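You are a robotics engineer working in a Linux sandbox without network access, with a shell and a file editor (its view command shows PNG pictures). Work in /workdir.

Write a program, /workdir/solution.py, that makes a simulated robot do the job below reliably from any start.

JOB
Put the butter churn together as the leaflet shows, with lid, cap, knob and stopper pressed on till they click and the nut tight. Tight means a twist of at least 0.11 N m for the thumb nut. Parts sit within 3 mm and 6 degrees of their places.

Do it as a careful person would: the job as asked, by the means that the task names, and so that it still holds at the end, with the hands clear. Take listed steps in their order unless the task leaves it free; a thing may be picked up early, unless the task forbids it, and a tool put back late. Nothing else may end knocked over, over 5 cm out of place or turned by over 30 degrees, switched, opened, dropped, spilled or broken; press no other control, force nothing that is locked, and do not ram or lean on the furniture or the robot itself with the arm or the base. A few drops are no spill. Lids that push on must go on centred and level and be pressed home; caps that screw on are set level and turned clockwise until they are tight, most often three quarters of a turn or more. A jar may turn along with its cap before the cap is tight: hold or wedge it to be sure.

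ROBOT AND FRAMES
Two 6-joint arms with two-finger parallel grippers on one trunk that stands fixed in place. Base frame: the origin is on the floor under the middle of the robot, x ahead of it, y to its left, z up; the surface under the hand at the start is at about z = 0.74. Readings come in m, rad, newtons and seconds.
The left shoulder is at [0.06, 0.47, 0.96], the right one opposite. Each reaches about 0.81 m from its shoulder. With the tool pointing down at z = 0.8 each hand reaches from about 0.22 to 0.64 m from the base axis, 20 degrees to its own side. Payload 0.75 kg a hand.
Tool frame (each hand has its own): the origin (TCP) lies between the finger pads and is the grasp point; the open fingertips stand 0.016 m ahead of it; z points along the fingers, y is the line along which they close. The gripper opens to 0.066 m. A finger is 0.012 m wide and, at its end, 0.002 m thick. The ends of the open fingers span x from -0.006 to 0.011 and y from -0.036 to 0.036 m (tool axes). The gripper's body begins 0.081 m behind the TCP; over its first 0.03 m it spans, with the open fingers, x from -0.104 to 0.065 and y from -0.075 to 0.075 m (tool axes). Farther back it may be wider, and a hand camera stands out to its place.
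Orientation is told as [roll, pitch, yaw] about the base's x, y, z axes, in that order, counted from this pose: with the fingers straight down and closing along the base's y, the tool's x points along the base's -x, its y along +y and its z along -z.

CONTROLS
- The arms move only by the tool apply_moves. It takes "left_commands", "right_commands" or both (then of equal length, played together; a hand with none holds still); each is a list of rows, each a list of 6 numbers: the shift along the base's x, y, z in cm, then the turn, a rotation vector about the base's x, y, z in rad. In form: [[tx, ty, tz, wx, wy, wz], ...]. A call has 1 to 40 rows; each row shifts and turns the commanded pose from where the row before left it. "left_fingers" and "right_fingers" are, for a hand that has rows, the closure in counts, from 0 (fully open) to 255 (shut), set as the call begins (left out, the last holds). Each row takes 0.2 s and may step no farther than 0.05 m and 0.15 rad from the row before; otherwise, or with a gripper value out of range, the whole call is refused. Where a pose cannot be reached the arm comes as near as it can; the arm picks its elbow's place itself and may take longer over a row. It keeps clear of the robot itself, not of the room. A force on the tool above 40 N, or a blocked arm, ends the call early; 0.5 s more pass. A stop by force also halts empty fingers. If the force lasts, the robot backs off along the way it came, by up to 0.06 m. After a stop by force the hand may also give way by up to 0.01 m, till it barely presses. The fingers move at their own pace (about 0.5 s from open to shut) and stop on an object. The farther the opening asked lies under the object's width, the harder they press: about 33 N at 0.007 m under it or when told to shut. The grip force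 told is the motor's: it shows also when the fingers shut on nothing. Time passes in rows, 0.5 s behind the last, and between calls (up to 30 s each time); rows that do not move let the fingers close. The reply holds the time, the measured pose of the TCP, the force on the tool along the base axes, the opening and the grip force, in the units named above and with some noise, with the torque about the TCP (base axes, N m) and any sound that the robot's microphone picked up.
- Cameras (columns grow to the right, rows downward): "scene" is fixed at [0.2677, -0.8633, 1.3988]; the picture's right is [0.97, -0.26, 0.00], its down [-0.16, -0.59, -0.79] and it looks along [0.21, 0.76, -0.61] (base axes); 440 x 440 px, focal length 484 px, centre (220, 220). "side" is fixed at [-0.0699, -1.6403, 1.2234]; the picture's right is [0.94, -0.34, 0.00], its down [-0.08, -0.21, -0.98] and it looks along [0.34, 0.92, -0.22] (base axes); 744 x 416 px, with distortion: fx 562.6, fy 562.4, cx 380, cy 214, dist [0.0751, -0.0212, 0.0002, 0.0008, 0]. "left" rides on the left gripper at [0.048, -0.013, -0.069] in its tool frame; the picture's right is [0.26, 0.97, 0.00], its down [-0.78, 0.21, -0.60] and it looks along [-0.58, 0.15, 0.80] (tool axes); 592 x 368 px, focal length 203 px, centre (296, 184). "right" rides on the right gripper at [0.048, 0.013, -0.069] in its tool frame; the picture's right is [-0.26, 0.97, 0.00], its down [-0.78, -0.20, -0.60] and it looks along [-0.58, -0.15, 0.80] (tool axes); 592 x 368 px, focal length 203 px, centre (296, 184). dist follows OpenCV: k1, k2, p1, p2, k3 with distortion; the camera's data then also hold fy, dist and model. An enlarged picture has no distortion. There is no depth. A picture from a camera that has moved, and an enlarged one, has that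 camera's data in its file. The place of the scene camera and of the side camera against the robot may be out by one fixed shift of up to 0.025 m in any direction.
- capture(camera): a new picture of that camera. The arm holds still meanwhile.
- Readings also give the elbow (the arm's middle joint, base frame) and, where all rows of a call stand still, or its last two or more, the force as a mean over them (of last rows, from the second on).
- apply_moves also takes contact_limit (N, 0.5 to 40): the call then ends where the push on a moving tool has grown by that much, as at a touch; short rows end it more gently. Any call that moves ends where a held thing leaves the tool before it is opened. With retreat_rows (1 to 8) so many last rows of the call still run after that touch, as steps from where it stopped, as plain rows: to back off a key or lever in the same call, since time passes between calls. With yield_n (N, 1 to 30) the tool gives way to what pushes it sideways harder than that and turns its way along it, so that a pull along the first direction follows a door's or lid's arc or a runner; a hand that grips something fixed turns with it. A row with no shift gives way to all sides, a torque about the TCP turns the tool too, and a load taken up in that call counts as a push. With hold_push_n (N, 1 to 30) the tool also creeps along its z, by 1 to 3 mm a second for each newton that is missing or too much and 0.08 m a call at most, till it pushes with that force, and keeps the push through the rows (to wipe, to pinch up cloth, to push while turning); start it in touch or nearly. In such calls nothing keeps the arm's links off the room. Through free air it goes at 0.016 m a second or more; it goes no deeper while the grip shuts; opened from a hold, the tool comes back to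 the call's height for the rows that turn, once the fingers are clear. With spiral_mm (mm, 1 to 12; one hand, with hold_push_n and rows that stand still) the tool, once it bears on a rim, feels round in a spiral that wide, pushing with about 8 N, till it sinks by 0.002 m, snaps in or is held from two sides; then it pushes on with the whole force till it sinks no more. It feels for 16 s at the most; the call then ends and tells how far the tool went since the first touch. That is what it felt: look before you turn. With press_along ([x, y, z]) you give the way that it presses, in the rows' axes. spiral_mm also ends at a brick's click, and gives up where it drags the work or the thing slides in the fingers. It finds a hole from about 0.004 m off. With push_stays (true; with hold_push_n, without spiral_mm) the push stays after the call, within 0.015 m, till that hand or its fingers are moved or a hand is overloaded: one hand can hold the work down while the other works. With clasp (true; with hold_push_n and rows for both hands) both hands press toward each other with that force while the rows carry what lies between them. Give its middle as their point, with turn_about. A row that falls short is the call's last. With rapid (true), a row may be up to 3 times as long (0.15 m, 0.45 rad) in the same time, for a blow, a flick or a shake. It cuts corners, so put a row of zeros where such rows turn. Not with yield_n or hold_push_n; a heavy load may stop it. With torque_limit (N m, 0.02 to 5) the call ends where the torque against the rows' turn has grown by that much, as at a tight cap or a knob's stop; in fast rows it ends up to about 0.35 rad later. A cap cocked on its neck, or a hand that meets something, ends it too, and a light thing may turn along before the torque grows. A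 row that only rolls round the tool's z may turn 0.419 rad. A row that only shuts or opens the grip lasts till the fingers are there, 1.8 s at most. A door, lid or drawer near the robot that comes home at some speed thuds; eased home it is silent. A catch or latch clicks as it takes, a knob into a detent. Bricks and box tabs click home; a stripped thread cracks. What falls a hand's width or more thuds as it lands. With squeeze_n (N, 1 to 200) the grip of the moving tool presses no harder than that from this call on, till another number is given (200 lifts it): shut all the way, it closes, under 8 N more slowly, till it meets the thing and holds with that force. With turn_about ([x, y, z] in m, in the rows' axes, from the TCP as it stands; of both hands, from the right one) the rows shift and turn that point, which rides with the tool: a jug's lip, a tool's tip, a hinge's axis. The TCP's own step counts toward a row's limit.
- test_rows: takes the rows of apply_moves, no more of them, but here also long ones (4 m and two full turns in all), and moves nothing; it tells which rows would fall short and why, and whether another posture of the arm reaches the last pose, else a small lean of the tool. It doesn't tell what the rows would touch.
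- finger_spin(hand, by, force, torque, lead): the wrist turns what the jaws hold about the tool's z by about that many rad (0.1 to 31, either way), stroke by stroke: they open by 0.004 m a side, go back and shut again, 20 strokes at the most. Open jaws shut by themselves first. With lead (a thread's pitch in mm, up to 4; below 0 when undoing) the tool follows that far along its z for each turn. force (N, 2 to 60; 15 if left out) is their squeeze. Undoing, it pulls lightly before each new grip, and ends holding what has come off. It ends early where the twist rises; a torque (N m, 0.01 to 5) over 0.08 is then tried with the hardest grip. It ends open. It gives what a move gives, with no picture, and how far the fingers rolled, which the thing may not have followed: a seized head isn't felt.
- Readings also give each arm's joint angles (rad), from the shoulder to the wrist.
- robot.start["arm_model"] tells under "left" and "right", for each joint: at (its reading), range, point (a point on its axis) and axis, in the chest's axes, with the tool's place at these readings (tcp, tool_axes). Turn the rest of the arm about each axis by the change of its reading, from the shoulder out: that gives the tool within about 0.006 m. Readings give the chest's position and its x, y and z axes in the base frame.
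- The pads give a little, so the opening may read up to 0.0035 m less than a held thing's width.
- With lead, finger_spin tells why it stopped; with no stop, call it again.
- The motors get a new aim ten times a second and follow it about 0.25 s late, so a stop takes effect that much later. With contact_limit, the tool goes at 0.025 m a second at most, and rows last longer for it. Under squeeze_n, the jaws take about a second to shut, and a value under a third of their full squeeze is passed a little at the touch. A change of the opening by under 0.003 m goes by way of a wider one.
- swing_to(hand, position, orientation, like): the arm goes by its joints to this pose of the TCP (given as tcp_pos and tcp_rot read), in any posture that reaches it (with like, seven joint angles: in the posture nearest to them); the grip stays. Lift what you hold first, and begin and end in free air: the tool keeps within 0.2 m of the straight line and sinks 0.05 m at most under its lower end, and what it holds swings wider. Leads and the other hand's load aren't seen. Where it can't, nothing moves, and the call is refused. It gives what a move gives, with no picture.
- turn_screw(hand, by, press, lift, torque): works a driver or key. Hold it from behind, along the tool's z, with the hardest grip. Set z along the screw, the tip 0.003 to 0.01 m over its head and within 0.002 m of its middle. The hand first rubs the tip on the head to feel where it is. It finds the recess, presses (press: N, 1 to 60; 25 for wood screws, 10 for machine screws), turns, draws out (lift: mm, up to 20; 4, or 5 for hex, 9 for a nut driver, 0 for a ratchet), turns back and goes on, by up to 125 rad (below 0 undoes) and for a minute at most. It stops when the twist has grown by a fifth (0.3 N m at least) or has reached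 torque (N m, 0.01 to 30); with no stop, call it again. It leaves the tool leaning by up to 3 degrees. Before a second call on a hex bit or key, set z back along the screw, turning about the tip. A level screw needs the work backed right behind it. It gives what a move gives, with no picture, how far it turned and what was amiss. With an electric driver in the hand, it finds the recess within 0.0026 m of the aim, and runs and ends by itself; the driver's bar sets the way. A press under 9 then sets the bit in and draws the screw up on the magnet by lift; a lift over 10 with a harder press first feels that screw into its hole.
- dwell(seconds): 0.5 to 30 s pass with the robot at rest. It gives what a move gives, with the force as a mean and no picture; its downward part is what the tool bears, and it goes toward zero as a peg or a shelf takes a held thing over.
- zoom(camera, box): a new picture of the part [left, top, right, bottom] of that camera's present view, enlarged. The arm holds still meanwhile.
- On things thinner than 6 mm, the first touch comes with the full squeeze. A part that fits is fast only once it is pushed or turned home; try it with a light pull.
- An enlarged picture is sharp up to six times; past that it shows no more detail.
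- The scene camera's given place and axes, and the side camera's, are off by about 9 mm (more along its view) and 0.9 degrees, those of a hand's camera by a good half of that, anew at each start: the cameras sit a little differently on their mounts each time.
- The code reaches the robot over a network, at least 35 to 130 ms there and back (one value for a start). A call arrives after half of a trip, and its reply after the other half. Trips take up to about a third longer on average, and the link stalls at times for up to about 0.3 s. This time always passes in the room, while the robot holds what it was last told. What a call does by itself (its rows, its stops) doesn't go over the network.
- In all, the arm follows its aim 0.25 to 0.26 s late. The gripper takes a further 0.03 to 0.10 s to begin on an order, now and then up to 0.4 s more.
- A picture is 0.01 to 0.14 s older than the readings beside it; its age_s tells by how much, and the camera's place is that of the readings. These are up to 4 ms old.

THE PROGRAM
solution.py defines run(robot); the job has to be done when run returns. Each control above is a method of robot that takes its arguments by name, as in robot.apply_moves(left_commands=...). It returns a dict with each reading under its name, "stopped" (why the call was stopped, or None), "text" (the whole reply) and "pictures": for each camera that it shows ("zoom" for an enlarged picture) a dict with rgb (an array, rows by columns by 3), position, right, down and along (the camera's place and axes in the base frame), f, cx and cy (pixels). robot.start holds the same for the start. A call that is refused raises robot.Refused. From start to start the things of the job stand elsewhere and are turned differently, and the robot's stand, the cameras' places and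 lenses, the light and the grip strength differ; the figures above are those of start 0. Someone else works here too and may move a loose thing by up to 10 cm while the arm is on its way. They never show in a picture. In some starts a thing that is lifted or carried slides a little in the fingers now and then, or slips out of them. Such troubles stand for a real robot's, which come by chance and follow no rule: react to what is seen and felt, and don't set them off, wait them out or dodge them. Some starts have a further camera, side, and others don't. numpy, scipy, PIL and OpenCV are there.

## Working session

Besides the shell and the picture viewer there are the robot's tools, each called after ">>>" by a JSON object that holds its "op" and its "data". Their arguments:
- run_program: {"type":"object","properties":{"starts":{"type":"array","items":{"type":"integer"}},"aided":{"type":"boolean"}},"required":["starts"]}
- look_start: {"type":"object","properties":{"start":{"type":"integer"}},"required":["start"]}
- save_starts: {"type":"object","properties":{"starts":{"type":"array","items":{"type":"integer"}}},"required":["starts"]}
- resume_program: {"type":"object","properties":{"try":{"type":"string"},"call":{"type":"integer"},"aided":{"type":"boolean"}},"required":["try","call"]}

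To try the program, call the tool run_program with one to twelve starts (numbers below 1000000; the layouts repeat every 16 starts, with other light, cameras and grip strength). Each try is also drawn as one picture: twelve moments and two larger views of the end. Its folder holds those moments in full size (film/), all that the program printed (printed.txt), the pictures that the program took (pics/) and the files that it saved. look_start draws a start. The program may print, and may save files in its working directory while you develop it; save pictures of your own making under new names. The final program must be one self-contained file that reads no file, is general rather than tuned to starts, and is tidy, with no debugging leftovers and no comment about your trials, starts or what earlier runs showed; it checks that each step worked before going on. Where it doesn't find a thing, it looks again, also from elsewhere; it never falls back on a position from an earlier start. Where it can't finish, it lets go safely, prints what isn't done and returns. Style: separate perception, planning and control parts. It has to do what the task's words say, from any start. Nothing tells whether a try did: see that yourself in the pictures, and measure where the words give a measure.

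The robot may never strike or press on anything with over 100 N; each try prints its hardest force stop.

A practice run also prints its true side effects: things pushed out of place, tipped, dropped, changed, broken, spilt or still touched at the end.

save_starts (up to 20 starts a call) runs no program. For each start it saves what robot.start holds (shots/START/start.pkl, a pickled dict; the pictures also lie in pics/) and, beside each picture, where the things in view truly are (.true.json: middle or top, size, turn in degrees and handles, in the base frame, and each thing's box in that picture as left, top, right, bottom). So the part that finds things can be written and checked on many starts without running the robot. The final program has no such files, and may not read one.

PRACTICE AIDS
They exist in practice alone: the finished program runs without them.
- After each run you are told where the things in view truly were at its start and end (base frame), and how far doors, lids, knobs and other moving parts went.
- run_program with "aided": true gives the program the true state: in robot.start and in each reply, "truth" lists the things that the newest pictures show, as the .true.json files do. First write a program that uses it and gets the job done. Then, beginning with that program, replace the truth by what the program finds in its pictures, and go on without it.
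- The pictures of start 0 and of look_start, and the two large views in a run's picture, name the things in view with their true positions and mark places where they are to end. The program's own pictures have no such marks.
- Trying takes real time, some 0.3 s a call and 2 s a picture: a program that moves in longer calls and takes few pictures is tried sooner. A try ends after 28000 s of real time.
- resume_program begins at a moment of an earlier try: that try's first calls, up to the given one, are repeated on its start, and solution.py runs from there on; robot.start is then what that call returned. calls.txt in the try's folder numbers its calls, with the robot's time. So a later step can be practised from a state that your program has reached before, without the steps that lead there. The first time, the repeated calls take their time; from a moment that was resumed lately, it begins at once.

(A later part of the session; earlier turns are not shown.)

```bash
cd /workdir && cat src/f_hand.py
```

```text
class Hand:
    """An arm with its camera and what it holds: looking, picking up, lining up and setting down."""

    EYE_HEIGHT = 1.09
    BORNE = 16.0  # an upward force (N) that the joints' friction does not explain

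    def __init__(self, robot, name, room):
        self.name, self.room = name, room
        self.arm = Arm(robot, name)
        self.body = self.arm.body
        self.camera = HandCamera(robot, self.arm)
        self.side = np.sign(self.body.shoulder[1])
        self.part, self.held, self.grip, self.origin, self.partner = None, None, None, None, None
        self.easy_lift = 10.6  # the torque (N m) up to which the shoulder lifts without strain

    @property
    def pose(self):
        return self.camera.hand

    @property
    def load(self):
        """The pose of the held part."""
        return self.pose @ self.held

    # ---- moving ----

    def joints(self, hand, slack=0.008):
        return self.body.solve(self.camera.as_read(hand), slack)

    def can_reach(self, *hands, slack=0.008):
        return all(self.joints(hand, slack) is not None for hand in hands)

    def move(self, *hands, pace=0.008):
        self.arm.move(*map(self.camera.as_read, hands), pace=pace)

    def ease_in(self, hand, onward=-Z):
        self.arm.ease_in(self.camera.as_read(hand), onward)

    def bulk(self, opening=0.0):
        points = [HAND_BODY, finger_points(max(self.arm.width, opening))[::2]]
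        return np.vstack(points + ([carry(self.held, self.part.hull)] if self.part else []))

    def travel(self, hand, opening=None, alone=True):
        """Goes to a pose by a clear way, as a rule after sending the other hand to its rest.

        The glass is carried low, all else above the small parts.
        """
        goal = self.camera.as_read(hand)
        self.arm.joints_for(goal)
        if alone:
            self.partner.park()
        joints = route(self.body, self.room, self.arm.tool, goal, self.bulk(opening or 0.0),
                       carry(self.partner.pose, self.partner.bulk()), BOARD + (0.02 if self.part is JAR else 0.055))
        if joints is None:
            raise Setback(f"the {self.name} hand has no clear way")
        if self.part is JAR:
            joints = [q for a, b in zip([self.arm.q] + joints, joints) for q in np.linspace(a, b, 3)[1:]]
        before = joints[-2] if len(joints) > 1 else self.arm.q
        ending = [before + share * (joints[-1] - before) for share in (0.6, 0.88, 1)]
        self.arm.follow([(2 * self.arm.q + joints[0]) / 3] + joints[:-1] + ending, opening=opening)
        self.arm.learn(goal, 0.25)

    def park(self):
        rest = pose((0.3, 0.47 * self.side, 1.04), tool_rotation(0))
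        if gap(rest, self.pose)[0] > 0.03:
            self.travel(rest, None if self.part else FULL_OPENING, alone=False)

    def back_off(self, shift):
        """Goes straight by a shift, or as much of it as the arm allows."""
        for share in (1.0, 0.6, 0.3):
            if self.can_reach(shifted(self.pose, shift * share), slack=0.002):
                return self.move(shifted(self.pose, shift * share))

    def lift(self, rise):
        """Goes straight up; over the churn, at least till what it holds is clear of that."""
        if self.part and self.room.over_jar(self.load[:3, 3]):
            rise = max(rise, self.room.top_of_churn() + 0.012 - self.part.lowest(self.load))
        if rise > 0:
            self.draw_up(rise)

    def draw_up(self, rise):
        """Goes straight up; a nut that has caught its thread slips out of the fingers rather than lift the churn."""
        lightly = self.part is NUT and self.room.over_jar(self.load[:3, 3])
        if lightly:
            self.arm.grip(0.0, 3, squeeze_n=LIGHT_SQUEEZE)
        self.back_off(Z * rise)
        if lightly:
            self.arm.grip(0.0, 3)

    def steer(self, goal, tolerance, onward=-Z, tries=5):
        """Eases onto the pose that goal measures anew each time, till the fingertips are within tolerance (mm)."""
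        for attempt in range(tries + 1):
            hand = goal()
            miss = np.abs(carry(inverse(hand) @ self.pose, FINGERTIP) - FINGERTIP) / MM / tolerance
            log('  miss', (carry(inverse(hand) @ self.pose, FINGERTIP) - FINGERTIP) / MM, round(gap(hand, self.pose)[1] / DEG, 1))  #dev
            if miss.max() < 1 + 0.15 * attempt and gap(hand, self.pose)[1] < (1.2 + 0.3 * attempt) * DEG:
                return
            if attempt < tries:
                self.ease_in(hand, onward)
        if miss.max() > 2.5:
            raise Setback(f"the {self.name} hand does not come to its place")

    def best_of(self, hands, opening, lift=0.03, without=(), roll=0.0):
        """The number of the pose that suits the arm best, near a roll of the wrist, and leaves the hand room."""
        costs = []
        for hand in hands:
            q = self.joints(hand, 0.015)
            space = -1 if q is None else self.room.hand_clearance(hand, opening, without, TABLE + 0.005)
            costs.append(0.3 * abs(q[5] - roll) + abs(q[3]) + 0.5 * abs(q[4] - 1.4) + 200 * max(0.0, 0.008 - space)
                         if space > 0 and self.can_reach(shifted(hand, Z * lift)) else np.inf)
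        if min(costs) == np.inf:
            raise Setback(f"the {self.name} hand has no room there")
        return int(np.argmin(costs))

    # ---- looking ----

    def calibrate(self):
        sights = []
        for opening in (0.016, 0.04, FULL_OPENING):
            self.arm.grip(opening)
            sights = self.camera.finger_views() + sights
        return self.camera.calibrate(sights)

    def look_at(self, point, roll=0.0):
        """Goes to where the camera sees a point from high up; tells whether there is such a place."""
        for tilt in sorted(np.arange(-20, 56, 5) * DEG, key=abs):
            rotation = tool_rotation(self.body.bearing(point), tilt, roll)
            ray = rotation @ unit([-0.3, 0, 1])
            eye = point + ray * (self.EYE_HEIGHT - point[2]) / min(ray[2], -0.2)
            there = pose(eye - rotation @ self.camera.mount[:3, 3], rotation)
            if self.can_reach(there, slack=0.03) and there[0, 3] > 0.18:
                self.travel(there, None if self.part else FULL_OPENING)
                return True
        return False

    def screens(self, part, point, hand=None, distance=0.06):
        """What may hide a part at a point: the parts near it and the one in the hand."""
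        screens = [(other.shape, self.room.places[other]) for other in self.room.neighbours(part, point, distance)
                   if other not in self.room.riders(part)]
        if self.part and self.part is not part:
            screens.append((self.part.shape, (self.pose if hand is None else hand) @ self.held))
        return screens

    def doubt_from(self, hand, part, point):
        """How uncertain a point of a part would be, measured with the hand in a pose."""
        frame = self.room.places[part]
        if not self.can_reach(hand, slack=0.02):
            return np.inf
        return self.camera.foresee(self.room.shape_of(part), frame, hand, self.screens(part, frame[:3, 3], hand), point)

    def viewpoint(self, hand, *sights):
        """A pose beside or above the given one from which the sights, each a part and a point of it, show well."""
        shifts = [way * offset + Z * rise for offset in (0.0, 0.03, 0.06, 0.1) for rise in (0.0, 0.04)
                  for way in circle(10 if offset else 1)]
        shifts = [shift for shift in shifts
                  if not shift.any() or self.room.clearance(carry(shifted(hand, shift), self.bulk())) > 0.012]
        return shifted(hand, min(shifts, key=lambda shift: 0.004 * norm(shift) + sum(
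            self.doubt_from(shifted(hand, shift), part, point) for part, point in sights)))

    def measure(self, part, guesses, radius, depth=3 * MM, freedom=(10 * MM, 0.08, 0.2)):
        """Fits a part that is within the radius of one of the guesses."""
        depths = np.linspace(-depth, depth, 1 + 2 * int(np.ceil(depth / (6 * MM))))
        fit = self.camera.locate(self.room.shape_of(part), guesses, radius, freedom, depths,
                                 self.screens(part, guesses[0][:3, 3]))
        if not part.period:
            fit.frame[:3, :3] = turn_onto(guesses[0][:3, 2], fit.frame[:3, 2]) @ guesses[0][:3, :3]
        return fit

    def identify(self, part, frame, radius):
        """Fits a loose part within the radius of a frame, however it stands or lies."""
        def measure(poses, radius=0.02, depth=0.0):
            return discounted(part, self.measure(part, poses, radius, depth, (20 * MM, 0.2, 0.3)), part.lowest(frame))

        fit = measure(spun_poses(part, frame), radius, 12 * MM)
        if part.period:
            centre, radius = (fit.frame, 0.006) if fit.merit > FOUND else (frame, radius)
            fit = max(fit, measure(spun_poses(part, centre, np.pi), radius), key=lambda fit: fit.merit)
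        fit = any_stance(part, fit, frame, measure)
        if part in self.room.last_seen and part in (CAP, NUT, KNOB, STOPPER) and fit.merit > 0.15:
            other = measure([fit.frame @ pose(Z * part.height, turn(X * np.pi))], 0.004)
            log('  flipped', round(fit.merit, 2), round(other.merit, 2), fmt(other.frame))  #dev
            top_fits_either_way = part is NUT and fit.frame[2, 2] > 0.7
            fit = other if other.merit > fit.merit + (-0.05 if top_fits_either_way else 0.02) else fit
        return fit

    def accept(self, part, fit, least=FOUND):
        """Takes a fit for the part's place, and an upright part as a plumb line."""
        log('sight', part.name, f'{fit.score:.2f} {fit.colour:.2f} n{fit.count}', fmt(fit.frame), f'v{DEV["n"]}')  #dev
        if fit.merit < least:
            raise Missing(part)
        tilt = angle_between(fit.frame[:3, 2], Z)
        if tilt < 7 * DEG and fit.score > 0.5 or 3 * DEG < tilt < 15 * DEG and part in self.room.built:
            self.camera.level(fit, (0.15 if part.size > 0.05 else 0.6) * DEG)
            log('  lean', self.name, self.camera.errors / DEG, self.arm.q)  #dev
        self.room.update(part, fit.frame)
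        return fit.frame

    def sight(self, part, radius):
        """Measures a part that is within the radius of where the room has it."""
        frame, roughly = self.room.places[part], radius > 0.01
        return self.accept(part, self.measure(part, spun_poses(part, frame) if roughly else [frame], radius,
                                              12 * MM if roughly else 3 * MM))

    def seek(self, part):
        """Measures a part from a new posture of the arm, in which the hand may point several degrees amiss."""
        try:
            self.sight(part, 0.02)
        except Missing:
            self.sight(part, 0.06)

    def track(self, part):
        """Follows a part that has hardly moved, even where little of it shows."""
        frame = self.room.places[part]
        fit = self.camera.track(self.room.shape_of(part), frame, self.screens(part, frame[:3, 3]))
        log('track', part.name, f'{fit.score:.2f} {fit.colour:.2f} n{fit.count}', fmt(fit.frame), f'v{DEV["n"]}')  #dev
        if fit.score < 0.4 or fit.count < 25:
            raise Setback(f"the {part.name} has shifted")
        self.room.update(part, fit.frame)
        return fit.frame

    # ---- picking up ----

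    def grips(self, part, frame):
        """The ways in which the arm can take a part, as (cost, grip), cheapest first."""
        found = []
        for grip in all_grips(part, frame, frame[:3, 3] - self.body.shoulder):
            hand = frame @ grip.pose
            q = self.joints(hand) if self.body.slack(hand) > 0 else None
            if q is not None:
                found.append((grip.cost + 0.5 * angle_between(hand[:3, 2], -Z) + 0.12 * abs(q[5]) + 0.3 * abs(q[3])
                              + 3 * abs(hand[2, 1]) + 35 * max(0.0, 0.045 - self.body.slack(hand)), grip))
        return sorted(found, key=lambda option: option[0])

    def best_grip(self, part, ground=None, frame=None):
        """The cheapest grip with room for the hand, and its cost. With the ground given, board edges count too."""
        frame, best = self.room.places[part] if frame is None else frame, (np.inf, None)
        floor, without = part.lowest(frame), [part] + [JAR] * bool(self.room.over_jar(frame[:3, 3]) and part is PADDLE)
        for cost, grip in self.grips(part, frame):
            if cost > best[0]:
                break
            rise = grip.keep_off_ground(frame)
            hand = frame @ grip.pose
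            way_in = [hand, standoff(part, frame, hand, 0.0), standoff(part, frame, hand, 0.02)]
            if rise > 3.5 * MM or not self.can_reach(*way_in) or grip.fouls():
                continue
            space = min(self.room.hand_clearance(place, grip.opening, without, floor) for place in way_in)
            tips = carry(hand, [FINGERTIP + (x, side * (grip.width + share * (grip.opening - grip.width)) / 2, 0)
                                for x in (-0.006, 0.006) for side in (-1, 1) for share in (0.4, 0.8, 1.3)])
            over = tips[:, 2].min() - floor
            cost += 60 * max(0.0, 0.016 - space) + 300 * (rise + max(0.0, 0.001 - over))
            if ground and over < BOARD - TABLE + 0.002:
                round_it = carry(frame, part.middle) + circle(16) * (part.size / 2 + 0.004)
                cost += 6 * ground.share("green", tips) * (ground.share("green", round_it) < 0.6)
            if space > 0.003 and cost < best[0]:
                best = (cost, grip)
        return best

    def obstacle(self, part):
        """The loose part without which the hand could take another one, if there is such."""
        places = self.room.places
        for other in self.room.neighbours(part, places[part][:3, 3], 0.2):
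            if other not in self.room.built:
                frame = places.pop(other)
                grip, places[other] = self.best_grip(part)[1], frame
                if grip:
                    return other
        return None

    def look_over(self, part):
        """Goes above a part and measures it, its neighbours and the ground round it; gives the best grip."""
        places, frame, grip = self.room.places, self.room.places[part], self.best_grip(part)[1]
        aboves = [standoff(part, frame, frame @ grip.pose, space) for space in (0.06, 0.04, 0.02)] if grip else []
        above = next((hand for hand in aboves if self.can_reach(hand, slack=0.015)
                      and self.camera.takes_in(carry(frame, part.corners), hand)), None)
        if above is not None:
            self.travel(above, FULL_OPENING)
        elif not self.look_at(carry(frame, part.middle)):
            raise Setback(f"the {part.name} is out of reach")
        self.accept(part, self.identify(part, frame, 0.04))
        for other in self.room.neighbours(part, places[part][:3, 3], 0.11):
            if other not in self.room.built:
                fit = self.measure(other, spun_poses(other, places[other]), 0.035, 6 * MM)
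                if fit.merit > SURE:
                    self.room.update(other, fit.frame)
        foot = np.r_[places[part][:2, 3], part.lowest(places[part]) + 0.004]
        view = self.camera.view([foot], 0.05, [(part.shape, places[part])])
        return self.best_grip(part, Survey(view, foot, 0.06))[1]

    def way_in(self, grip):
        """The shift over the table that brings the heavy jar to where the shoulder can lift it."""
        room = copy.copy(self.room)
        room.places = dict(room.places)
        frame = room.places.pop(JAR)
        hand, burden = frame @ grip.pose, (JAR_WEIGHT, carry(inverse(grip.pose), JAR.middle))
        points = np.vstack([carry(frame, JAR.hull), carry(hand, HAND_BODY)])
        options = []
        for shift in [np.zeros(3), *(way * length for length in np.arange(0.02, 0.25, 0.02) for way in circle(24))]:
            q = self.joints(shifted(hand, shift), 0.06 if shift.any() else 0.045)
            strain = np.inf if q is None else self.body.torques(q, burden)[1] - self.easy_lift
            if strain < 0.6 and min(-MM, room.STAND_FRONT + 0.08 - frame[0, 3]) < shift[0] < 0.02:
                options.append((norm(shift) + 0.05 * shift.any() + 0.3 * max(0.0, strain) + 0.01 * room.board_cover(
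                    frame[:2, 3], shift[:2], JAR.bulk[0, 2] + 0.012), shift))
        best = (np.inf, None, [])
        for cost, shift in sorted(options, key=lambda option: option[0]):
            if cost < best[0]:
                parts = room.in_the_way(points, shift)
                best = min(best, (cost + 0.3 * len(parts) + 0.5 * (PADDLE in parts), shift, parts), key=lambda b: b[0])
        log('way in', best[0], best[1], [p.name for p in best[2]])  #dev
        if best[2]:
            raise InTheWay(best[2][0])
        if best[1] is None:
            raise Setback("the jar is too far away to be lifted")
        return best[1]

    def draw_in(self, shift):
        """Slides the held jar over the table, bearing a part of its weight."""
        self.arm.burden = (0.3 * JAR_WEIGHT, carry(self.held, JAR.middle))
        try:
            if shift.any():
                self.move(shifted(self.pose, shift), pace=0.005)
        finally:
            self.origin, self.arm.burden = self.load, (JAR_WEIGHT, self.arm.burden[1])

    def pick(self, part):
        places, grip = self.room.places, self.look_over(part)
        if grip is None:
            other = self.obstacle(part)
            raise InTheWay(other) if other else Setback(f"the {self.name} hand cannot take the {part.name}")
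        way_in = self.way_in(grip) if part is JAR else None

        def near():
            return standoff(part, places[part], places[part] @ grip.pose, 0.01)

        self.travel(near(), grip.opening)
        self.sight(part, 0.012)
        self.move(near(), shifted(places[part] @ grip.pose, Z * 0.002))
        self.steer(lambda: self.sight(part, 0.005) @ grip.pose, np.array([1.0, 1.5, 1.3]) * (3 if part is JAR else 1))
        self.origin = places.pop(part)
        self.part, self.held, self.grip = part, inverse(self.pose) @ self.origin, grip
        self.arm.grip(grip.width + 0.008, 2)
        self.arm.grip(0.0, 5)
        log('  gripped', self.arm.width, self.arm.reply[self.name + '_grip_force'], fmt(self.held), self.arm.q)  #dev
        if part is JAR:
            self.draw_in(way_in)
        self.lift(0.025)
        self.check_load()

    # ---- holding ----

    def holds(self):
        return self.part is not None and self.arm.width > 0.35 * self.grip.width

    def has_clicked(self):
        """Whether the held part has snapped on; the slightest pull would undo that or lift the churn."""
        return (self.part in SNAPS and self.room.over_jar(self.load[:3, 3])
                and self.arm.robot.clicks > len(self.room.snaps()))

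    def lean(self):
        """The angle of the fingers to the held part's axis, about the line they close on."""
        return float(np.arctan2(self.held[0, 2], -self.held[2, 2]))

    def holds_straight(self, excess):
        """Whether the part can be fitted as it sits in the fingers; the nut has to turn on the spot."""
        return self.part.allows(self.lean(), excess) and (self.part is not NUT or norm(self.held[:2, 3]) < 2.9 * MM)

    def slips(self):
        """Lists of poses that the part may have slipped into: swung between the fingers, or sunk and spun."""
        load, hand = self.load, self.pose
        yield [turned_about(load, turn(hand[:3, 1] * angle * DEG), carry(hand, FINGERTIP))
               for angle in (0, -8, 8, -16, 16, -26, 26, -38, 38)]
        yield [frame for drop in (0.0, 0.015, 0.03)
               for frame in spun_poses(self.part, shifted(load, -Z * drop), 45 * DEG)]

    def check_load(self):
        """Measures how the part sits in the fingers; gives how far its foot has moved in them."""
        part, before = self.part, self.held
        if not self.holds():
            raise Setback(f"the {part.name} is not in the hand")
        fit = self.measure(part, [self.load], 0.006, freedom=(5 * MM, 0.1, 0.1))
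        for guesses in self.slips():
            if fit.merit < 0.45:
                fit = max(fit, self.measure(part, guesses, 0.015, 10 * MM), key=lambda f: f.merit)
        log('  load', f'{fit.score:.2f} {fit.colour:.2f}', fmt(inverse(fit.hand) @ fit.frame), self.arm.width, f'v{DEV["n"]}')  #dev
        if fit.merit < 0.25:
            raise Setback(f"the {part.name} cannot be made out in the hand")
        self.held = inverse(fit.hand) @ fit.frame
        return gap(before, self.held)[0]

    # ---- setting down ----

    def hand_for(self, frame):
        """The hand's pose that puts the held part in a frame; a round part keeps its present turn."""
        if not self.part.period:
            frame = pose(frame[:3, 3], turn_onto(self.load[:3, 2], frame[:3, 2]) @ self.load[:3, :3])
        return frame @ inverse(self.held)

    def placing(self, frames, lift=0.03, without=()):
        """Of the frames the part may be put in, the one that suits the arm best as it stands."""
        return frames[self.best_of([frame @ inverse(self.held) for frame in frames], self.grip.width + 0.012,
                                   lift, without, self.arm.q[5])]

    def line_up(self, aim, tolerance=0.8):
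        """Brings the held part to the frame that aim measures, and makes sure that it has not slid meanwhile."""
        for _ in range(3):
            self.steer(lambda: self.hand_for(aim()), np.array([tolerance, tolerance, 2.0]))
            if self.check_load() < tolerance * MM:
                break
        self.arm.rebase()

    def lower(self, frame, step=0.008):
        """Takes the held part straight down to a frame; gives the height at which something holds it up."""
        while True:
            height = self.load[2, 3] - frame[2, 3]
            down = min(height + 0.002, step)
            self.move(self.hand_for(shifted(frame, Z * (height - down))), pace=0.002)
            left = self.load[2, 3] - frame[2, 3]
            log('  lower', round(down * 1e3, 1), (self.load[:3, 3] - frame[:3, 3]) * 1e3, self.arm.force)  #dev
            if left < 0.0003 or height - left < 0.25 * down or self.arm.force[2] > self.BORNE or self.has_clicked():
                return left

    def press_home(self, forces, travel):
        """Bears down, harder and harder while a click is missing; what is pressed may give by so much travel."""
        floor = self.pose[2, 3] - travel
        for force in forces:
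            self.arm.press(force)
            log('  press', force, self.arm.force, self.pose[:3, 3] * 1e3, round((self.pose[2, 3] - floor) * 1e3, 1))  #dev
            if self.arm.robot.clicks >= len(self.room.snaps()) + (self.part in SNAPS):
                return
            if self.pose[2, 3] < floor:
                raise Setback("nothing firm is under the fingers")

    def let_go(self, space=0.02):
        """Takes the load off the part and opens; a hard grip would lever a part loose that has snapped on."""
        part, frame = self.part, self.load
        self.arm.burden = NO_BURDEN
        if self.has_clicked():
            self.room.add(part)
            self.arm.press(0.5, 5, 1, squeeze_n=SOFT_SQUEEZE)
            log('  eased', self.arm.force, self.pose[:3, 3] * 1e3, self.arm.reply[self.name + '_grip_force'])  #dev
        else:
            self.arm.relax()
        self.room.places[part], self.part = self.load, None
        self.arm.grip(self.grip.width + 0.010, squeeze_n=SOFT_SQUEEZE if part in SNAPS else FULL_SQUEEZE)
        log('  opened', self.arm.force, self.pose[:3, 3] * 1e3, self.arm.width)  #dev
        self.back_off(standoff(part, frame, self.pose, space)[:3, 3] - self.pose[:3, 3])

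    def resting_pose(self, spot):
        """How the held part can rest on a spot of the table: upright, or tipped a little where the hand needs that.
        Else it is laid as it lay, or on its side if it stood on its head, and turned to suit the next grip."""
        part, axis = self.part, self.held[1, :3] * -np.sign(self.lean())

        def all_round(rotation):
            frame = pose(-rotation @ part.middle * (1, 1, 0) - Z * part.lowest(pose(rotation=rotation)), rotation)
            return [spun(angle, (*spot, TABLE)) @ frame for angle in ALL_ROUND]

        def choices():
            yield from (all_round(turn(axis * tip * DEG)) for tip in (0, 6, 12, 18) if part is not PADDLE)
            for rotation in [turn(axis * np.pi / 2)] * bool(self.origin[2, 2] < -0.8) + [self.origin[:3, :3]]:
                frames = sorted(all_round(rotation), key=lambda frame: self.best_grip(part, frame=frame)[0])
                yield from ([frame] for frame in frames)

        for frames in choices():
            with contextlib.suppress(Setback):
                return self.placing(frames)
        raise Setback(f"the {part.name} cannot be set down")

    def set_down(self, spot):
        frame = self.resting_pose(spot)
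        self.travel(shifted(frame, Z * 0.025) @ inverse(self.held))
        self.check_load()
        self.arm.rebase()
        self.move(self.hand_for(shifted(frame, Z * 0.008)), pace=0.004)
        self.lower(shifted(frame, -Z * 0.016), 0.004)
        self.let_go()

    def put_jar_back(self):
        """Gives up a lift that the shoulder has not managed; the next one will start from nearer."""
        self.easy_lift -= 0.5
        self.move(self.hand_for(shifted(self.origin, Z * max(0.0, self.load[2, 3] - self.origin[2, 3]))), pace=0.004)
        self.lower(shifted(self.origin, -Z * 0.016), 0.004)
        self.let_go()

    def regain(self):
        """After a setback: notes what has been lost, lets go of anything fixed and draws back."""
        if self.has_clicked():
            self.let_go()
        if self.part and not self.holds():
            self.room.lose(self.part, self.load[:3, 3])
            self.part, self.arm.burden = None, NO_BURDEN
        if self.part is None and self.arm.width < 0.036:
            self.arm.grip(self.arm.width + 0.012)
        self.arm.relax()
        if self.part is JAR and self.body.torques(self.arm.q, self.arm.burden)[1] > self.easy_lift - 0.3:
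            self.put_jar_back()
        self.lift(0.05 * (self.pose[2, 3] < 1.0 and self.part is not JAR))
```

```bash
cd /workdir && sed -n 1,360p src/g_job.py
```

```text
# =============================================================================
# The job
# =============================================================================

class Scout:
    """Searches the table for parts with the hand cameras, patch by patch."""

    ROWS = (0.48, 0.24, 0.0, -0.24, -0.48)
    PATCHES = [np.array([x, y, BOARD]) for y in ROWS for x in (0.42, 0.6, 0.76)]
    FRONT = [np.array([0.27, y, BOARD]) for y in ROWS[::-1]]

    def __init__(self, hands, room):
        self.hands, self.room = hands, room

    def tours(self, parts):
        """Lists of (patch, the hand's roll): outward from where a part was last seen, then again from aside."""
        hints = [np.r_[self.room.last_seen[part][:2], BOARD] for part in parts if part in self.room.last_seen]
        sides = (np.pi / 2, -np.pi / 2)
        if len(parts) == 1 and hints:
            patches = sorted(self.PATCHES + self.FRONT, key=lambda patch: norm(patch - hints[0]))
            yield [(hints[0], 0.0)]
            yield [(hints[0], roll) for roll in sides]
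            for first in range(0, len(patches), 4):
                yield [(patch, 0.0) for patch in patches[first:first + 4]]
        else:
            yield [(patch, 0.0) for patch in self.PATCHES]
            yield [(patch, 0.0) for patch in self.FRONT]
        for roll in sides:
            yield [(patch, roll) for patch in self.PATCHES + self.FRONT]

    def find(self, parts):
        """Puts the parts into the room."""
        merits = {part: self.look_on_churn(part) for part in parts}
        for tour in self.tours(parts):
            if min(merits.values()) >= LIKELY:
                return
            surveys = [survey for survey in itertools.starmap(self.survey, tour) if survey]
            for part in (part for part in parts if merits[part] < LIKELY):
                known = {other: frame for other, frame in self.room.places.items() if merits.get(other, SURE) >= LIKELY}
                fit = self.pick_out(part, surveys, known, tour[0][1])
                if fit.merit > max(FOUND, merits[part]):
                    merits[part] = fit.merit
                    self.room.update(part, fit.frame)
        if min(merits.values()) < FOUND:
            raise Setback("not found: " + ", ".join(part.name for part in parts if merits[part] < FOUND))

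    def pick_out(self, part, surveys, known, roll):
        """The best fit of a part in the surveys; a weak one, or one that is not upright, gets a closer look."""
        best, mistaken = Fit(pose()), []
        while best.merit < LIKELY and len(mistaken) < min(3, len(surveys)):
            fit = search(part, surveys, known, mistaken)
            log('scout', part.name, f'{fit.score:.2f} {fit.colour:.2f} m{fit.merit:.2f} n{fit.count}', fmt(fit.frame), TD(part, fit.frame), f'cpu {time.process_time():.0f}')  #dev
            mistaken.append(carry(fit.frame, part.middle))
            doubtful = fit.merit < SURE or angle_between(fit.frame[:3, 2], Z) > 20 * DEG
            hand = doubtful and fit.merit > 0.1 and self.look_at(mistaken[-1], roll)
            if hand:
                fit = settled(part, hand.identify(part, fit.frame, 0.035))
                log('closer', part.name, f'{fit.score:.2f} {fit.colour:.2f} m{fit.merit:.2f} n{fit.count}', fmt(fit.frame), TD(part, fit.frame), f'v{DEV["n"]}')  #dev
            best = max(best, fit, key=lambda fit: fit.merit)
        return best

    def look_on_churn(self, part):
        """Looks on its seat and on the lid for a part that was lost over the churn; gives the merit of the find."""
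        room = self.room
        if LID not in room.built or not room.over_jar(room.last_seen.get(part, np.zeros(3))):
            return 0.0
        hand = self.look_at(room.places[LID][:3, 3], 0.0)
        hand.seek(LID)
        fit = max(hand.identify(part, room.seat(part), 0.006),
                  hand.identify(part, shifted(room.places[LID], Z * 14.5 * MM), 0.05), key=lambda fit: fit.merit)
        log('on churn', part.name, f'{fit.score:.2f} m{fit.merit:.2f}', fmt(fit.frame), TD(part, fit.frame))  #dev
        if 0.8 * fit.merit > FOUND:
            room.update(part, fit.frame)
        return 0.8 * fit.merit

    def find_churn(self):
        """Finds the churn anew after it has been moved: by its lid, or before that by the jar."""
        part = LID if LID in self.room.built else JAR
        frame, level = self.room.places[part], TABLE + seat_of(LID)[2, 3] * (part is LID)
        for roll in (0.0, np.pi / 2, -np.pi / 2):
            survey = self.survey(np.r_[frame[:2, 3], level + 0.005], roll)
            fit = search(part, [survey] if survey else [], {}, [], level)
            log('churn', part.name, f'{fit.score:.2f} m{fit.merit:.2f}', fmt(fit.frame), TD(part, fit.frame))  #dev
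            if fit.merit > FOUND:
                self.room.update(part, spun(heading((fit.frame if part is LID else frame)[:3, 0]), fit.frame[:3, 3]))
                return self.look_at(self.room.places[part][:3, 3], roll).seek(part)

    def look_at(self, point, roll):
        """Brings the nearest free hand to where its camera sees a point; gives that hand."""
        def effort(hand):
            return hand.part is not None, hand.body.reach(point) - 0.03 * (hand.pose[1, 3] * hand.side < 0.4)

        return next((hand for hand in sorted(self.hands, key=effort) if hand.look_at(point, roll)), None)

    def survey(self, patch, roll):
        hand = self.look_at(patch, roll)
        view = hand and hand.camera.view(patch + circle(8) * 0.17)
        SURVEY(view, patch, hand)  #dev
        survey = view and Survey(view, patch + Z * 0.005, 0.16)
        if survey and JAR not in self.room.built:
            self.room.note_boards(survey.boards())
        return survey


class Job:
    """The leaflet's steps. Each is checked, and tried again from where things stand if it has not worked."""

    ATTEMPTS = 7
    WORK_SPOT = np.array([0.275, 0.0])
    LID_TURN = np.pi
    WRIST_ROLL, TIGHT = 2.85, 0.25

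    def __init__(self, robot):
        self.link, self.room = Link(robot), Room()
        self.hands = [Hand(self.link, name, self.room) for name in ("left", "right")]
        self.hands[0].partner, self.hands[1].partner = self.hands[::-1]
        self.scout = Scout(self.hands, self.room)
        self.worker, self.in_jar = self.hands[0], {}

    def work(self):
        self.attempt(self.prepare)
        steps = {JAR: self.stand_jar, PADDLE: self.stand_paddle, LID: self.fit_lid, GEAR: self.fit_gear,
                 CAP: self.fit_cap, WHEEL: self.fit_wheel, NUT: self.fit_nut, KNOB: self.fit_knob,
                 STOPPER: self.fit_stopper}
        for part in PARTS:
            if part in self.room.done: continue  #dev
            log('=====', part.name)  #dev
            self.attempt(steps[part])
            self.attempt(partial(self.secure, part))
            self.room.done.append(part)
            checkpoint(part.name, self)  #dev

    def attempt(self, step):
        setback = None
        for number in range(self.ATTEMPTS):
            try:
                if setback:
                    print("trying again, as", setback)
                    self.recover(setback, number)
                return step()
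            except MISHAPS as newest:
                log('SETBACK', newest, '' if isinstance(newest, Setback) else 'CRASH ' + traceback.format_exc()); TR(*DEV['truth'])  #dev
                setback = newest
        raise setback

    def recover(self, setback, number):
        """Draws back and finds out where things are. A part that has failed twice in one grip is set down."""
        self.regain()
        if isinstance(setback, Missing) and self.is_fast(setback.part):
            self.scout.find_churn()
        elif isinstance(setback, Missing):
            self.room.lose(setback.part, self.room.places[setback.part][:3, 3])
        elif isinstance(setback, InTheWay):
            self.put_aside(self.take(setback.part))
        elif number % 3 == 0:
            for hand in self.hands:
                if hand.part and (hand.part is not PADDLE or JAR not in self.room.built):
                    self.put_aside(hand)

    def is_fast(self, part):
        """Whether a part cannot have left the churn."""
        if part in SNAPS and part is not LID and part not in self.room.done:
            return part in self.room.built and self.link.clicks >= len(self.room.snaps())
        return part in self.room.done or part is LID and part in self.room.built

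    def regain(self):
        for hand in (self.worker, self.worker.partner):
            try:
                hand.regain()
            except MISHAPS as setback:
                print("while drawing back:", setback)

    def withdraw(self):
        """Sets down whatever is still held and takes both hands away."""
        for hand in (self.worker, self.worker.partner):
            for _ in range(3):
                try:
                    if hand.holds():
                        self.put_aside(hand)
                    hand.park()
                    break
                except MISHAPS:
                    self.regain()

    def prepare(self):
        for hand in sorted(self.hands, key=lambda hand: -abs(hand.pose[1, 3])):
            hand.park()
        for hand in self.hands:
            if not hand.calibrate():
                raise Setback(f"the {hand.name} camera does not see its fingers")
        self.scout.find([part for part in (LID, JAR, PADDLE, WHEEL, STOPPER, GEAR, KNOB, CAP, NUT)
                         if part not in self.room.places])
        log('SURVEY', [(p.name, TD(p, f)) for p, f in self.room.places.items()])  #dev
        checkpoint('survey', self)  #dev

    # ---- moves that the steps share ----

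    def put_aside(self, hand):
        spots = [(x, y * hand.side) for x in (0.3, 0.34, 0.26) for y in (0.25, 0.3, 0.35, 0.2)]
        hand.set_down(self.room.free_spot(spots, hand.part.size / 2 + 0.06))

    def hand_to_take(self, part):
        point = self.room.places[part][:3, 3]
        return min(self.hands, key=lambda hand: (hand.best_grip(part)[0] + 20 * (hand.part is PADDLE),
                                                 hand.body.reach(point)))

    def take(self, part):
        """Gives a hand that holds the part. The paddle, which is hard to set down, may wait in the other one."""
        if self.worker.part not in (None, part, PADDLE):
            self.put_aside(self.worker)
        if part not in self.room.places and all(hand.part is not part for hand in self.hands):
            self.scout.find([part])
        self.worker = next((hand for hand in self.hands if hand.part is part), None) or self.hand_to_take(part)
        if self.worker.part not in (None, part):
            self.put_aside(self.worker)
        if self.worker.part is None:
            self.worker.pick(part)
        return self.worker

    def fetch(self, part):
        """Gives a hand that holds the part in a way in which it can be fitted, if need be after a new grip."""
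        for _ in range(4):
            hand = self.take(part)
            if hand.grip.ready and hand.holds_straight(3.5 * DEG):
                return hand
            self.put_aside(hand)
        raise Setback(f"the {part.name} cannot be held straight")

    def look_at_churn(self, hand, near, part):
        """Measures the churn, and what the part sits on, from a good place near the given pose of the hand."""
        base = SEATS[part][0]
        main = base if base is JAR else LID
        sights = [(main, Z * 0.06), (base, seat_of(part)[:3, 3])]
        hand.travel(hand.viewpoint(near, *sights))
        hand.seek(main)
        hand.sight(main, 0.004)
        if WHEEL in self.room.built:
            self.inspect(hand, WHEEL)

    def bring(self, part, spins, hover, roll=0.0):
        """Takes the part to a little above the height hover over its seat; gives the hand and the part's turn."""
        room, hand = self.room, self.fetch(part)
        seats = [self.room.seat(part, spin) @ inverse(hand.held) for spin in spins]
        spin = spins[hand.best_of(seats, part.width + 0.012, hover + 0.03, roll=roll)]
        above = self.room.seat(part, spin)
        above[2, 3] = max(above[2, 3] + hover + 0.022, room.top_of_churn() + 0.017)
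        self.look_at_churn(hand, above @ inverse(hand.held), part)
        hand.check_load()
        if not hand.holds_straight(6.5 * DEG):
            raise Setback(f"the {part.name} has slid in the fingers")
        over = shifted(self.room.seat(part, spin), Z * (hover + 0.007)) @ inverse(hand.held)
        hand.arm.rebase()
        hand.move(shifted(over, Z * (hand.pose[2, 3] - over[2, 3])), over)
        hand.arm.rebase()
        return hand, spin

    def put_on(self, part, spins, hover, rest, wriggle=0.0, roll=0.0):
        """Brings the part onto its seat, to within the height rest. Teeth and squares are wriggled into each other."""
        hand, spin = self.bring(part, spins, hover, roll)
        base = SEATS[part][0]

        def aim():
            hand.track(base)
            return shifted(self.room.seat(part, spin), Z * hover)

        for _ in range(3):
            hand.line_up(aim)
            for twist in np.array([0, 1, -1, 2, -2, 3, -3] if wriggle else [0]) * wriggle:
                hand.lower(shifted(self.room.seat(part, spin + twist), Z * THREAD_LENGTH * (part is NUT)))
                if hand.has_clicked():
                    return hand
                hand.check_load()
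                hand.track(base)
                offset = (inverse(self.room.seat(part, spin)) @ hand.load)[:3, 3]
                log('  REL', part.name, fmt(inverse(self.room.seat(part, spin)) @ hand.load)); TR(part.name)  #dev
                if offset[2] < rest and norm(offset[:2]) < 3 * MM:
                    return hand
                if offset[2] > hover - 6 * MM and part is not GEAR:
                    break
            hand.draw_up(hover + 0.006 - offset[2])
        raise Setback(f"the {part.name} does not go on")

    def inspect(self, hand, part):
        """Measures a part on the churn; gives its offset from its seat."""
        seat, believed = self.room.seat(part), self.room.places[part]
        turn_there = heading((inverse(seat) @ believed)[:3, 0])
        guess = shifted(seat @ spun(turn_there), Z * (believed[2, 3] - seat[2, 3]) * (part is NUT))
        fit = max((hand.measure(part, spun_poses(part, guess, most), 0.004, freedom=(3 * MM, 0.03, 0.2))
                   for most in [7.5 * DEG] + [np.pi] * (part is WHEEL)), key=lambda fit: fit.merit)
        offset = inverse(seat) @ fit.frame
        log('  INSPECT', part.name, f'{fit.score:.2f} {fit.colour:.2f} n{fit.count}', fmt(offset), f'v{DEV["n"]}'); TR(part.name)  #dev
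        if fit.merit < FOUND or fit.score < LIKELY and not part.period:
            raise Missing(part)
        self.room.places[part] = fit.frame
        return offset[:3, 3]

    def sits(self, hand, part, height):
        """Whether the part is seen in its seat, to within a height; in doubt, from a better place too."""
        for better in (False, True):
            try:
                if better:
                    self.look_at_churn(hand, shifted(hand.pose, Z * 0.01), part)
                else:
                    hand.track(JAR if part is PADDLE else LID)
                offset = self.inspect(hand, part)
                if norm(offset[:2]) < 2.5 * MM and offset[2] < height:
                    return True
            except Setback:
                if better:
                    raise
        return False

    def confirm(self, hand, part, height=1.8 * MM):
        """Counts a part to the churn if it is seen in its seat."""
        if not self.sits(hand, part, height):
            raise Setback(f"the {part.name} does not sit in its place")
        self.room.add(part)

    def press_from_above(self, part):
        """Presses a part with the fingertips: the bare lid round its bearing, later on its post."""
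        hand, point, opening = self.worker, Z * part.height, 0.005
        if part is LID and GEAR in self.room.built:
            point = point + np.array([POST, 0, 1.5 * (NUT in self.room.built)]) * MM
        elif part is LID:
            point, opening = Z * 15.2 * MM, 0.017

        def tips_at(height, spin):
            return pose(carry(self.room.places[part], point) + Z * height, tool_rotation(0, 0, spin)) @ pose(-FINGERTIP)

        spin = ALL_ROUND[hand.best_of([tips_at(0.003, spin) for spin in ALL_ROUND], opening, without=[PADDLE])]
        hand.travel(tips_at(0.045, spin), opening=opening)
        hand.sight(LID, 0.015)
        hand.move(tips_at(0.012, spin))

        def goal():
            hand.sight(LID, 0.005)
            return tips_at(0.003, spin)

        hand.steer(goal, np.array([1.2, 1.2, 2.0]))
        hand.arm.rebase()
        hand.move(tips_at(-0.002, spin), pace=0.002)
        hand.press_home((10, 14, 17, 20, 23), 9 * MM)
        hand.arm.relax()
        hand.move(tips_at(0.045, spin))

    def secure(self, newest):
        """Presses the parts again, the newest first, while one of them has not clicked or has popped loose."""
        snaps = self.room.snaps()
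        for part in [newest] + 2 * snaps:
            if part in snaps and self.link.clicks < len(snaps):
                log('SECURE', part.name, self.link.clicks, len(snaps))  #dev
                if part is not LID and not self.sits(self.worker, part, 6 * MM):
                    raise Missing(part)
                self.press_from_above(part)
        if self.link.clicks < len(snaps):
            print(f"after the {newest.name} a click is missing, though all parts have been pressed hard")
        self.link.clicks = len(snaps)
```

```bash
cd /workdir && sed -n 360,700p src/g_job.py
```

```text
    def snap_on(self, part, hover):
        """Puts on a round part that clicks: first pressed in the grip, then if need be from above."""
        if part not in self.room.built:
            hand = self.put_on(part, ALL_ROUND, hover, 0.4 * hover)
            hand.press_home((6, 9, 12, 15, 18), hand.load[2, 3] - self.room.seat(part)[2, 3] + 5 * MM)
            hand.let_go()
            if part not in self.room.built:
                self.confirm(hand, part, 0.4 * hover)
        self.secure(part)
        if not self.sits(self.worker, part, 2.2 * MM):
            raise Setback(f"the {part.name} is not pressed home")

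    # ---- the steps ----

    def stand_jar(self):
        """Clears the spot where both hands can work from straight above, and stands the jar there."""
        room, spot = self.room, self.WORK_SPOT
        for part in PARTS[1:]:
            if part in room.places and room.distance(part, spot) < (0.08 if part is PADDLE else 0.125):
                self.put_aside(self.take(part))
        hand = self.fetch(JAR)
        hand.set_down(spot)
        frame = hand.sight(JAR, 0.015)
        if angle_between(frame[:3, 2], Z) > 3 * DEG or norm(frame[:2, 3] - spot) > 0.02:
            raise Setback("the jar does not stand level on its spot")
        room.add(JAR)

    def bring_jar_back(self):
        """Stands the open jar on its spot again if it has been moved; a paddle that stands in it goes along."""
        room = self.room
        if room.built and norm(room.places[JAR][:2, 3] - self.WORK_SPOT) > 0.025:
            self.in_jar = {part: inverse(room.places[JAR]) @ room.places.pop(part) for part in room.built[1:]}
            room.built = []
        if not room.built:
            self.stand_jar()
            room.places.update({part: room.places[JAR] @ place for part, place in self.in_jar.items()})
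            room.built += self.in_jar

    def stand_paddle(self):
        """Fingers that lean far would come to lie on the jar's rim: they let go once the foot is in the socket."""
        self.bring_jar_back()
        hand = self.fetch(PADDLE)

        def over_socket(height):
            return pose(carry(self.room.places[JAR], seat_of(PADDLE)[:3, 3]) + Z * height, rotation)

        rotation = np.eye(3)
        rotation = hand.placing([over_socket(0) @ spun(spin) for spin in ALL_ROUND], 0.14, [JAR])[:3, :3]
        self.look_at_churn(hand, over_socket(0.142) @ inverse(hand.held), PADDLE)
        hand.check_load()
        hand.arm.rebase()
        hand.move(shifted(hand.hand_for(over_socket(0.0)), Z * (hand.load[2, 3] - over_socket(0.0)[2, 3])),
                  hand.hand_for(over_socket(0.105)))
        hand.sight(JAR, 0.008)
        hand.arm.rebase()
        hand.move(hand.hand_for(over_socket(0.102)), hand.hand_for(over_socket(0.042)))
        hand.check_load()

        def aim():
            hand.sight(JAR, 0.006)
            return over_socket(0.02)

        hand.line_up(aim, 1.5)
        if hand.lower(over_socket(9 * MM * (hand.lean() > 52 * DEG))) > 5 * MM:
            raise Setback("the paddle does not go into its socket")
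        hand.let_go(0.03)
        self.confirm(hand, PADDLE, 3 * MM)

    def fit_lid(self):
        if LID not in self.room.built:
            self.bring_jar_back()
            self.lay_lid()
        self.press_from_above(LID)
        self.secure(LID)
        self.measure_square(self.worker)

    def lay_lid(self):
        """Threads the lid onto the paddle's pin and then into the jar, feeling about where it does not sink.
        A miss pushes the pin aside, so that is measured anew each time."""
        room, feel = self.room, [np.zeros(3), *circle(4) * 2 * MM]
        for shift in feel[:1] + feel:
            hand = self.fetch(LID)
            rim, pin = self.gauge_jar(hand) + shift
            hand.move(hand.hand_for(spun(self.LID_TURN, pin + Z * 0.015)))
            if self.sink_lid(hand, pin, 7 * MM, 12 * MM, 8.5 * MM):
                break
            hand.lift(0.0)
        else:
            raise Setback("the lid does not go over the paddle's pin")
        if not any(self.sink_lid(hand, rim + shift, 5 * MM, 9 * MM, 1.5 * MM) for shift in feel):
            raise Setback("the lid does not go into the jar")
        hand.let_go()
        shift = room.places[LID][:3, 3] - room.seat(LID)[:3, 3]
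        room.places.update({part: shifted(room.places[part], shift) for part in (JAR, PADDLE)})
        room.add(LID)

    def gauge_jar(self, hand):
        """The lid hides the jar's rim and the paddle's pin, so they are measured from aside. The hand's unknown turn
        makes them seem to drift across as it comes nearer: a second look from halfway tells by how much."""
        places = self.room.places

        def doubt(aside):
            return sum(hand.doubt_from(shifted(over, aside * share), JAR, Z * JAR.height) for share in (1, 0.5))

        over = hand.hand_for(spun(self.LID_TURN, places[JAR][:3, 3] + Z * 0.174))
        aside = min(np.vstack([circle(12) * 0.11, circle(12) * 0.09]), key=doubt)
        log('aside', aside, doubt(aside) * 1e3)  #dev
        hand.travel(shifted(over, aside))
        hand.check_load()
        hand.sight(JAR, 0.02)
        self.inspect(hand, PADDLE)
        rim, pin = (carry(places[part], Z * part.height) for part in (JAR, PADDLE))
        hand.move(shifted(over, aside / 2))
        fit = hand.camera.follow_across(JAR.shape, places[JAR] @ spun(heading(aside @ places[JAR][:3, :3])),
                                        hand.screens(JAR, rim))
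        drift = carry(fit.frame, Z * JAR.height) - rim
        log('seen', rim * 1e3, (pin - rim) * 1e3, 'drift', drift * 1e3, round(fit.score, 2), fit.count, fmt(fit.frame), f'v{DEV["n"]}')  #dev
        if fit.score < LIKELY or np.hypot(drift @ unit(aside), drift[2]) > 2 * MM:
            raise Setback("the two views of the jar do not agree")
        return np.array([rim, pin]) + 2 * drift * (1, 1, 0)

    def sink_lid(self, hand, point, hover, depth, enough):
        """Lowers the lid round a hidden point; unless it sinks enough below that, draws it up again."""
        frame = spun(self.LID_TURN, point)
        hand.line_up(lambda: shifted(frame, Z * hover), 1.2)
        log('  HOVER', (hand.load[:3, 3] - point) * 1e3); TR('lid', 'jar', 'paddle')  #dev
        hand.lower(shifted(frame, -Z * depth))
        hand.check_load()
        sunk = point[2] - hand.load[2, 3]
        log('  REL lid', depth, (hand.load[:3, 3] - point) * 1e3, fmt(hand.load)); TR('lid', 'jar', 'paddle')  #dev
        if hand.has_clicked() or sunk > enough and angle_between(hand.load[:3, 2], Z) < 3 * DEG:
            return True
        hand.draw_up(sunk + hover + 0.004)
        hand.check_load()
        return False

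    def measure_square(self, hand):
        """Finds how the square on the paddle's shaft is turned, where it stands out of the lid."""
        lid = hand.sight(LID, 0.008)
        foot = pose(carry(lid, seat_of(PADDLE)[:3, 3] - seat_of(LID)[:3, 3]), self.room.places[PADDLE][:3, :3])
        foot = spun(heading(foot[:3, 0]), foot[:3, 3])
        view = hand.camera.view(carry(foot, SHAFT_END.creases[::5, :3]), 0.004)
        fits = [fit_pose(SHAFT_END, foot @ spun(angle), [view], MM, (0.7 * MM, 1e-4, 0.2))
                for angle in np.array([0, -15, 15, -30, 30, 45]) * DEG]
        fit = max(fits, key=lambda fit: fit.score + 0.04 * (fit is fits[0]))
        log('  square', [(round(f.score, 2), round(heading(f.frame[:3, 0]) / DEG)) for f in fits]); SHOW(view, SHAFT_END, fit); TR('paddle', 'lid')  #dev
        if fit.score < 0.25:
            raise Setback("the paddle's shaft does not show in the lid")
        self.room.places[PADDLE] = fit.frame

    def turn_on_lid(self, part):
        return heading((inverse(self.room.places[LID]) @ self.room.places[part])[:3, 0])

    def fit_gear(self):
        hand = self.put_on(GEAR, self.turn_on_lid(PADDLE) + np.arange(4) * np.pi / 2, 0.021, 1.5 * MM, 8 * DEG)
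        hand.let_go()
        self.confirm(hand, GEAR)

    def fit_cap(self):
        self.snap_on(CAP, 0.012)
        self.inspect(self.worker, GEAR)

    def fit_wheel(self):
        """The crank is turned toward the arm that will bring the knob."""
        side = self.hand_to_take(KNOB).side if KNOB in self.room.places else -1
        hand = self.put_on(WHEEL, meshing_turns(self.turn_on_lid(GEAR), side), 0.045, 1.5 * MM, 3 * DEG)
        hand.let_go()
        self.confirm(hand, WHEEL)

    def fit_nut(self):
        """Runs the nut down stroke by stroke and tightens it, while the other hand holds the churn by its filler."""
        if self.nut_is_on():
            self.return_to_nut(self.worker)
        else:
            self.start_nut()
        hand, holder = self.worker, self.worker.partner
        try:
            hand.arm.relax()
            self.roll_back(hand)
            self.hold_churn(holder)
            self.run_down(hand)
        finally:
            hand.arm.grip(NUT.width + 0.012, 3)
            hand.back_off(Z * 0.03)
            holder.arm.grip(0.046)
            holder.back_off(-0.06 * holder.pose[:3, 2])
        holder.park()
        if not self.sits(hand, NUT, 1.5 * MM):
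            raise Setback("the nut is stuck above its seat")

    def nut_is_on(self):
        room = self.room
        if self.worker.part is not NUT and NUT not in room.places:
            self.scout.find([NUT])
            if gap(room.places[NUT], room.seat(NUT))[0] < 0.01:
                room.add(NUT)
        return NUT in room.built

    def start_nut(self):
        """Sets the nut on the post and gives it a first stroke, bearing down in a soft grip that spares the lid."""
        room, hand = self.room, self.put_on(NUT, ALL_ROUND, 0.0145, THREAD_LENGTH + 2.4 * MM, roll=-1.2)
        if not hand.holds_straight(6.5 * DEG):
            raise Setback("the nut has slid in the fingers")
        room.places[NUT], hand.part = shifted(room.seat(NUT), Z * THREAD_LENGTH), None
        room.add(NUT)
        hand.arm.press(1.5, 4, 1, squeeze_n=SOFT_SQUEEZE)
        log('  first press', hand.arm.force, hand.pose[:3, 3] * 1e3)  #dev
        hand.arm.roll(self.WRIST_ROLL - hand.arm.q[5], 0.08, 0.7 * MM, torque_limit=0.08)
        log('  first stroke', hand.arm.force, hand.pose[:3, 3] * 1e3, hand.arm.q[5])  #dev
        hand.arm.relax()
        hand.arm.grip(NUT.width + 0.012, 4, squeeze_n=SOFT_SQUEEZE)
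        log('  first open', hand.arm.force, hand.pose[:3, 3] * 1e3, hand.arm.width)  #dev
        hand.sight(LID, 0.011)
        log('  first height', (hand.pose - self.round_nut(hand.pose[:3, :3]))[:3, 3] * 1e3)  #dev
        hand.lift((self.round_nut(hand.pose[:3, :3]) - hand.pose)[2, 3] - 0.002)
        self.inspect(hand, NUT)

    def round_nut(self, rotation, height=0.0):
        """The hand's pose with the fingertips on both sides of the nut, or so high above that."""
        return pose(self.room.places[NUT][:3, 3] + Z * (height + 0.005) - rotation @ NUT_GRIP, rotation)

    def return_to_nut(self, hand):
        rotations = [tool_rotation(0, 0, spin) for spin in ALL_ROUND]
        rotation = rotations[hand.best_of(list(map(self.round_nut, rotations)), NUT.width + 0.012, without=[NUT])]
        hand.arm.grip(NUT.width + 0.012)
        self.look_at_churn(hand, self.round_nut(rotation, 0.04), NUT)
        self.inspect(hand, NUT)
        hand.arm.rebase()
        hand.move(self.round_nut(rotation, 0.04), self.round_nut(rotation, 0.015))
        hand.track(NUT)
        hand.arm.rebase()
        hand.move(self.round_nut(rotation), pace=0.004)

    def hold_churn(self, hand):
        """Grips the filler's neck from the far side, leaning clear of the hand at the nut."""
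        rotation, seen = tool_rotation(-140 * DEG * hand.side, 65 * DEG, np.pi), self.room.places[LID]

        def at_neck(back=0.0, up=0.0):
            neck = carry(self.room.places[LID], np.array([FILLER, 0, 22.5]) * MM)
            return pose(neck + Z * up - rotation @ (FINGERTIP + Z * (back - 0.004)), rotation)

        def goal():
            hand.sight(LID, 0.005)
            return at_neck()

        hand.travel(at_neck(0.06, 0.01), opening=0.046, alone=False)
        for back, up, radius in ((0.03, 0.005, 0.025), (0.0, 0.003, 0.008)):
            hand.sight(LID, radius)
            hand.arm.rebase()
            hand.move(at_neck(back, up), pace=0.005)
        hand.steer(goal, np.array([1.5, 1.5, 2.0]))
        hand.arm.relax()
        hand.arm.grip(0.034, 2)
        hand.arm.grip(0.0, 5)
        self.room.update(LID, seen)
        if abs(hand.arm.width - 0.027) > 0.004:
            raise Setback("the filler's neck is not in the grip")

    def run_down(self, hand):
        def goal():
            hand.track(NUT)
            return self.round_nut(turn_onto(hand.pose[:3, 2], -Z) @ hand.pose[:3, :3])

        for _ in range(12):
            hand.steer(goal, np.array([1.0, 1.2, 1.5]))
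            hand.arm.relax()
            hand.arm.grip(0.0, 5)
            if abs(hand.arm.width - NUT.width) > 0.003:
                raise Setback("the nut is not in the grip")
            if self.stroke(hand) and self.tighten(hand):
                return
            self.roll_back(hand)
        raise Setback("the nut does not get tight")

    def stroke(self, hand):
        """Turns the nut as far as the wrist goes; tells whether the twist rose before that."""
        before = hand.arm.q[5]
        stopped = hand.arm.roll(self.WRIST_ROLL - before, 0.08, 0.7 * MM, torque_limit=0.08)
        height = max(0.0, (self.room.places[NUT] - self.room.seat(NUT))[2, 3]
                     - THREAD_PITCH * (hand.arm.q[5] - before) / (2 * np.pi))
        self.room.places[NUT] = shifted(self.room.seat(NUT), Z * height)
        log('  stroke', stopped, hand.arm.q[5], hand.arm.twisting, round(height * 1e3, 1), hand.arm.force)  #dev
        return stopped

    def roll_back(self, hand):
        hand.arm.grip(NUT.width + 0.012, 3)
        hand.arm.roll(-self.WRIST_ROLL - hand.arm.q[5])

    def tighten(self, hand):
        """Turns on in small steps till the twist reads well over what is asked plus the wrist's own friction."""
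        hand.arm.relax()
        twists = []
        for _ in range(10):
            hand.arm.roll(0.035, 0.02)
            twists.append(hand.arm.twisting)
            if len(twists) > 3 and np.mean(twists[-2:]) > self.TIGHT:
                break
        log('  tighten', np.array(twists), hand.arm.width); hand.camera.view(); TR('nut', 'lid')  #dev
        hand.arm.roll(-0.02)
        twist = max(np.convolve(twists, [0.5, 0.5]))
        print(f"the nut bears a twist of {twist:.2f} N m")
        return twist > 0.8 * self.TIGHT

    def fit_knob(self):
        self.snap_on(KNOB, 0.02)

    def fit_stopper(self):
        self.snap_on(STOPPER, 0.014)


def run(robot):
    robot = Spy(robot)  #dev
    if RESUME: robot.start = Unpick(open(RESUME, 'rb')).load()['start']  #dev
    job = Job(robot)
    job = DEVJOB(job, robot)  #dev
    try:
        job.work()
    except MISHAPS as setback:
        print("stopped:", setback)
        job.regain()
    job.withdraw()
    missing = [part.name for part in PARTS if part not in job.room.done]
    print("not done: " + ", ".join(missing) if missing else "the churn is put together")
    FINAL(job)  #dev
```

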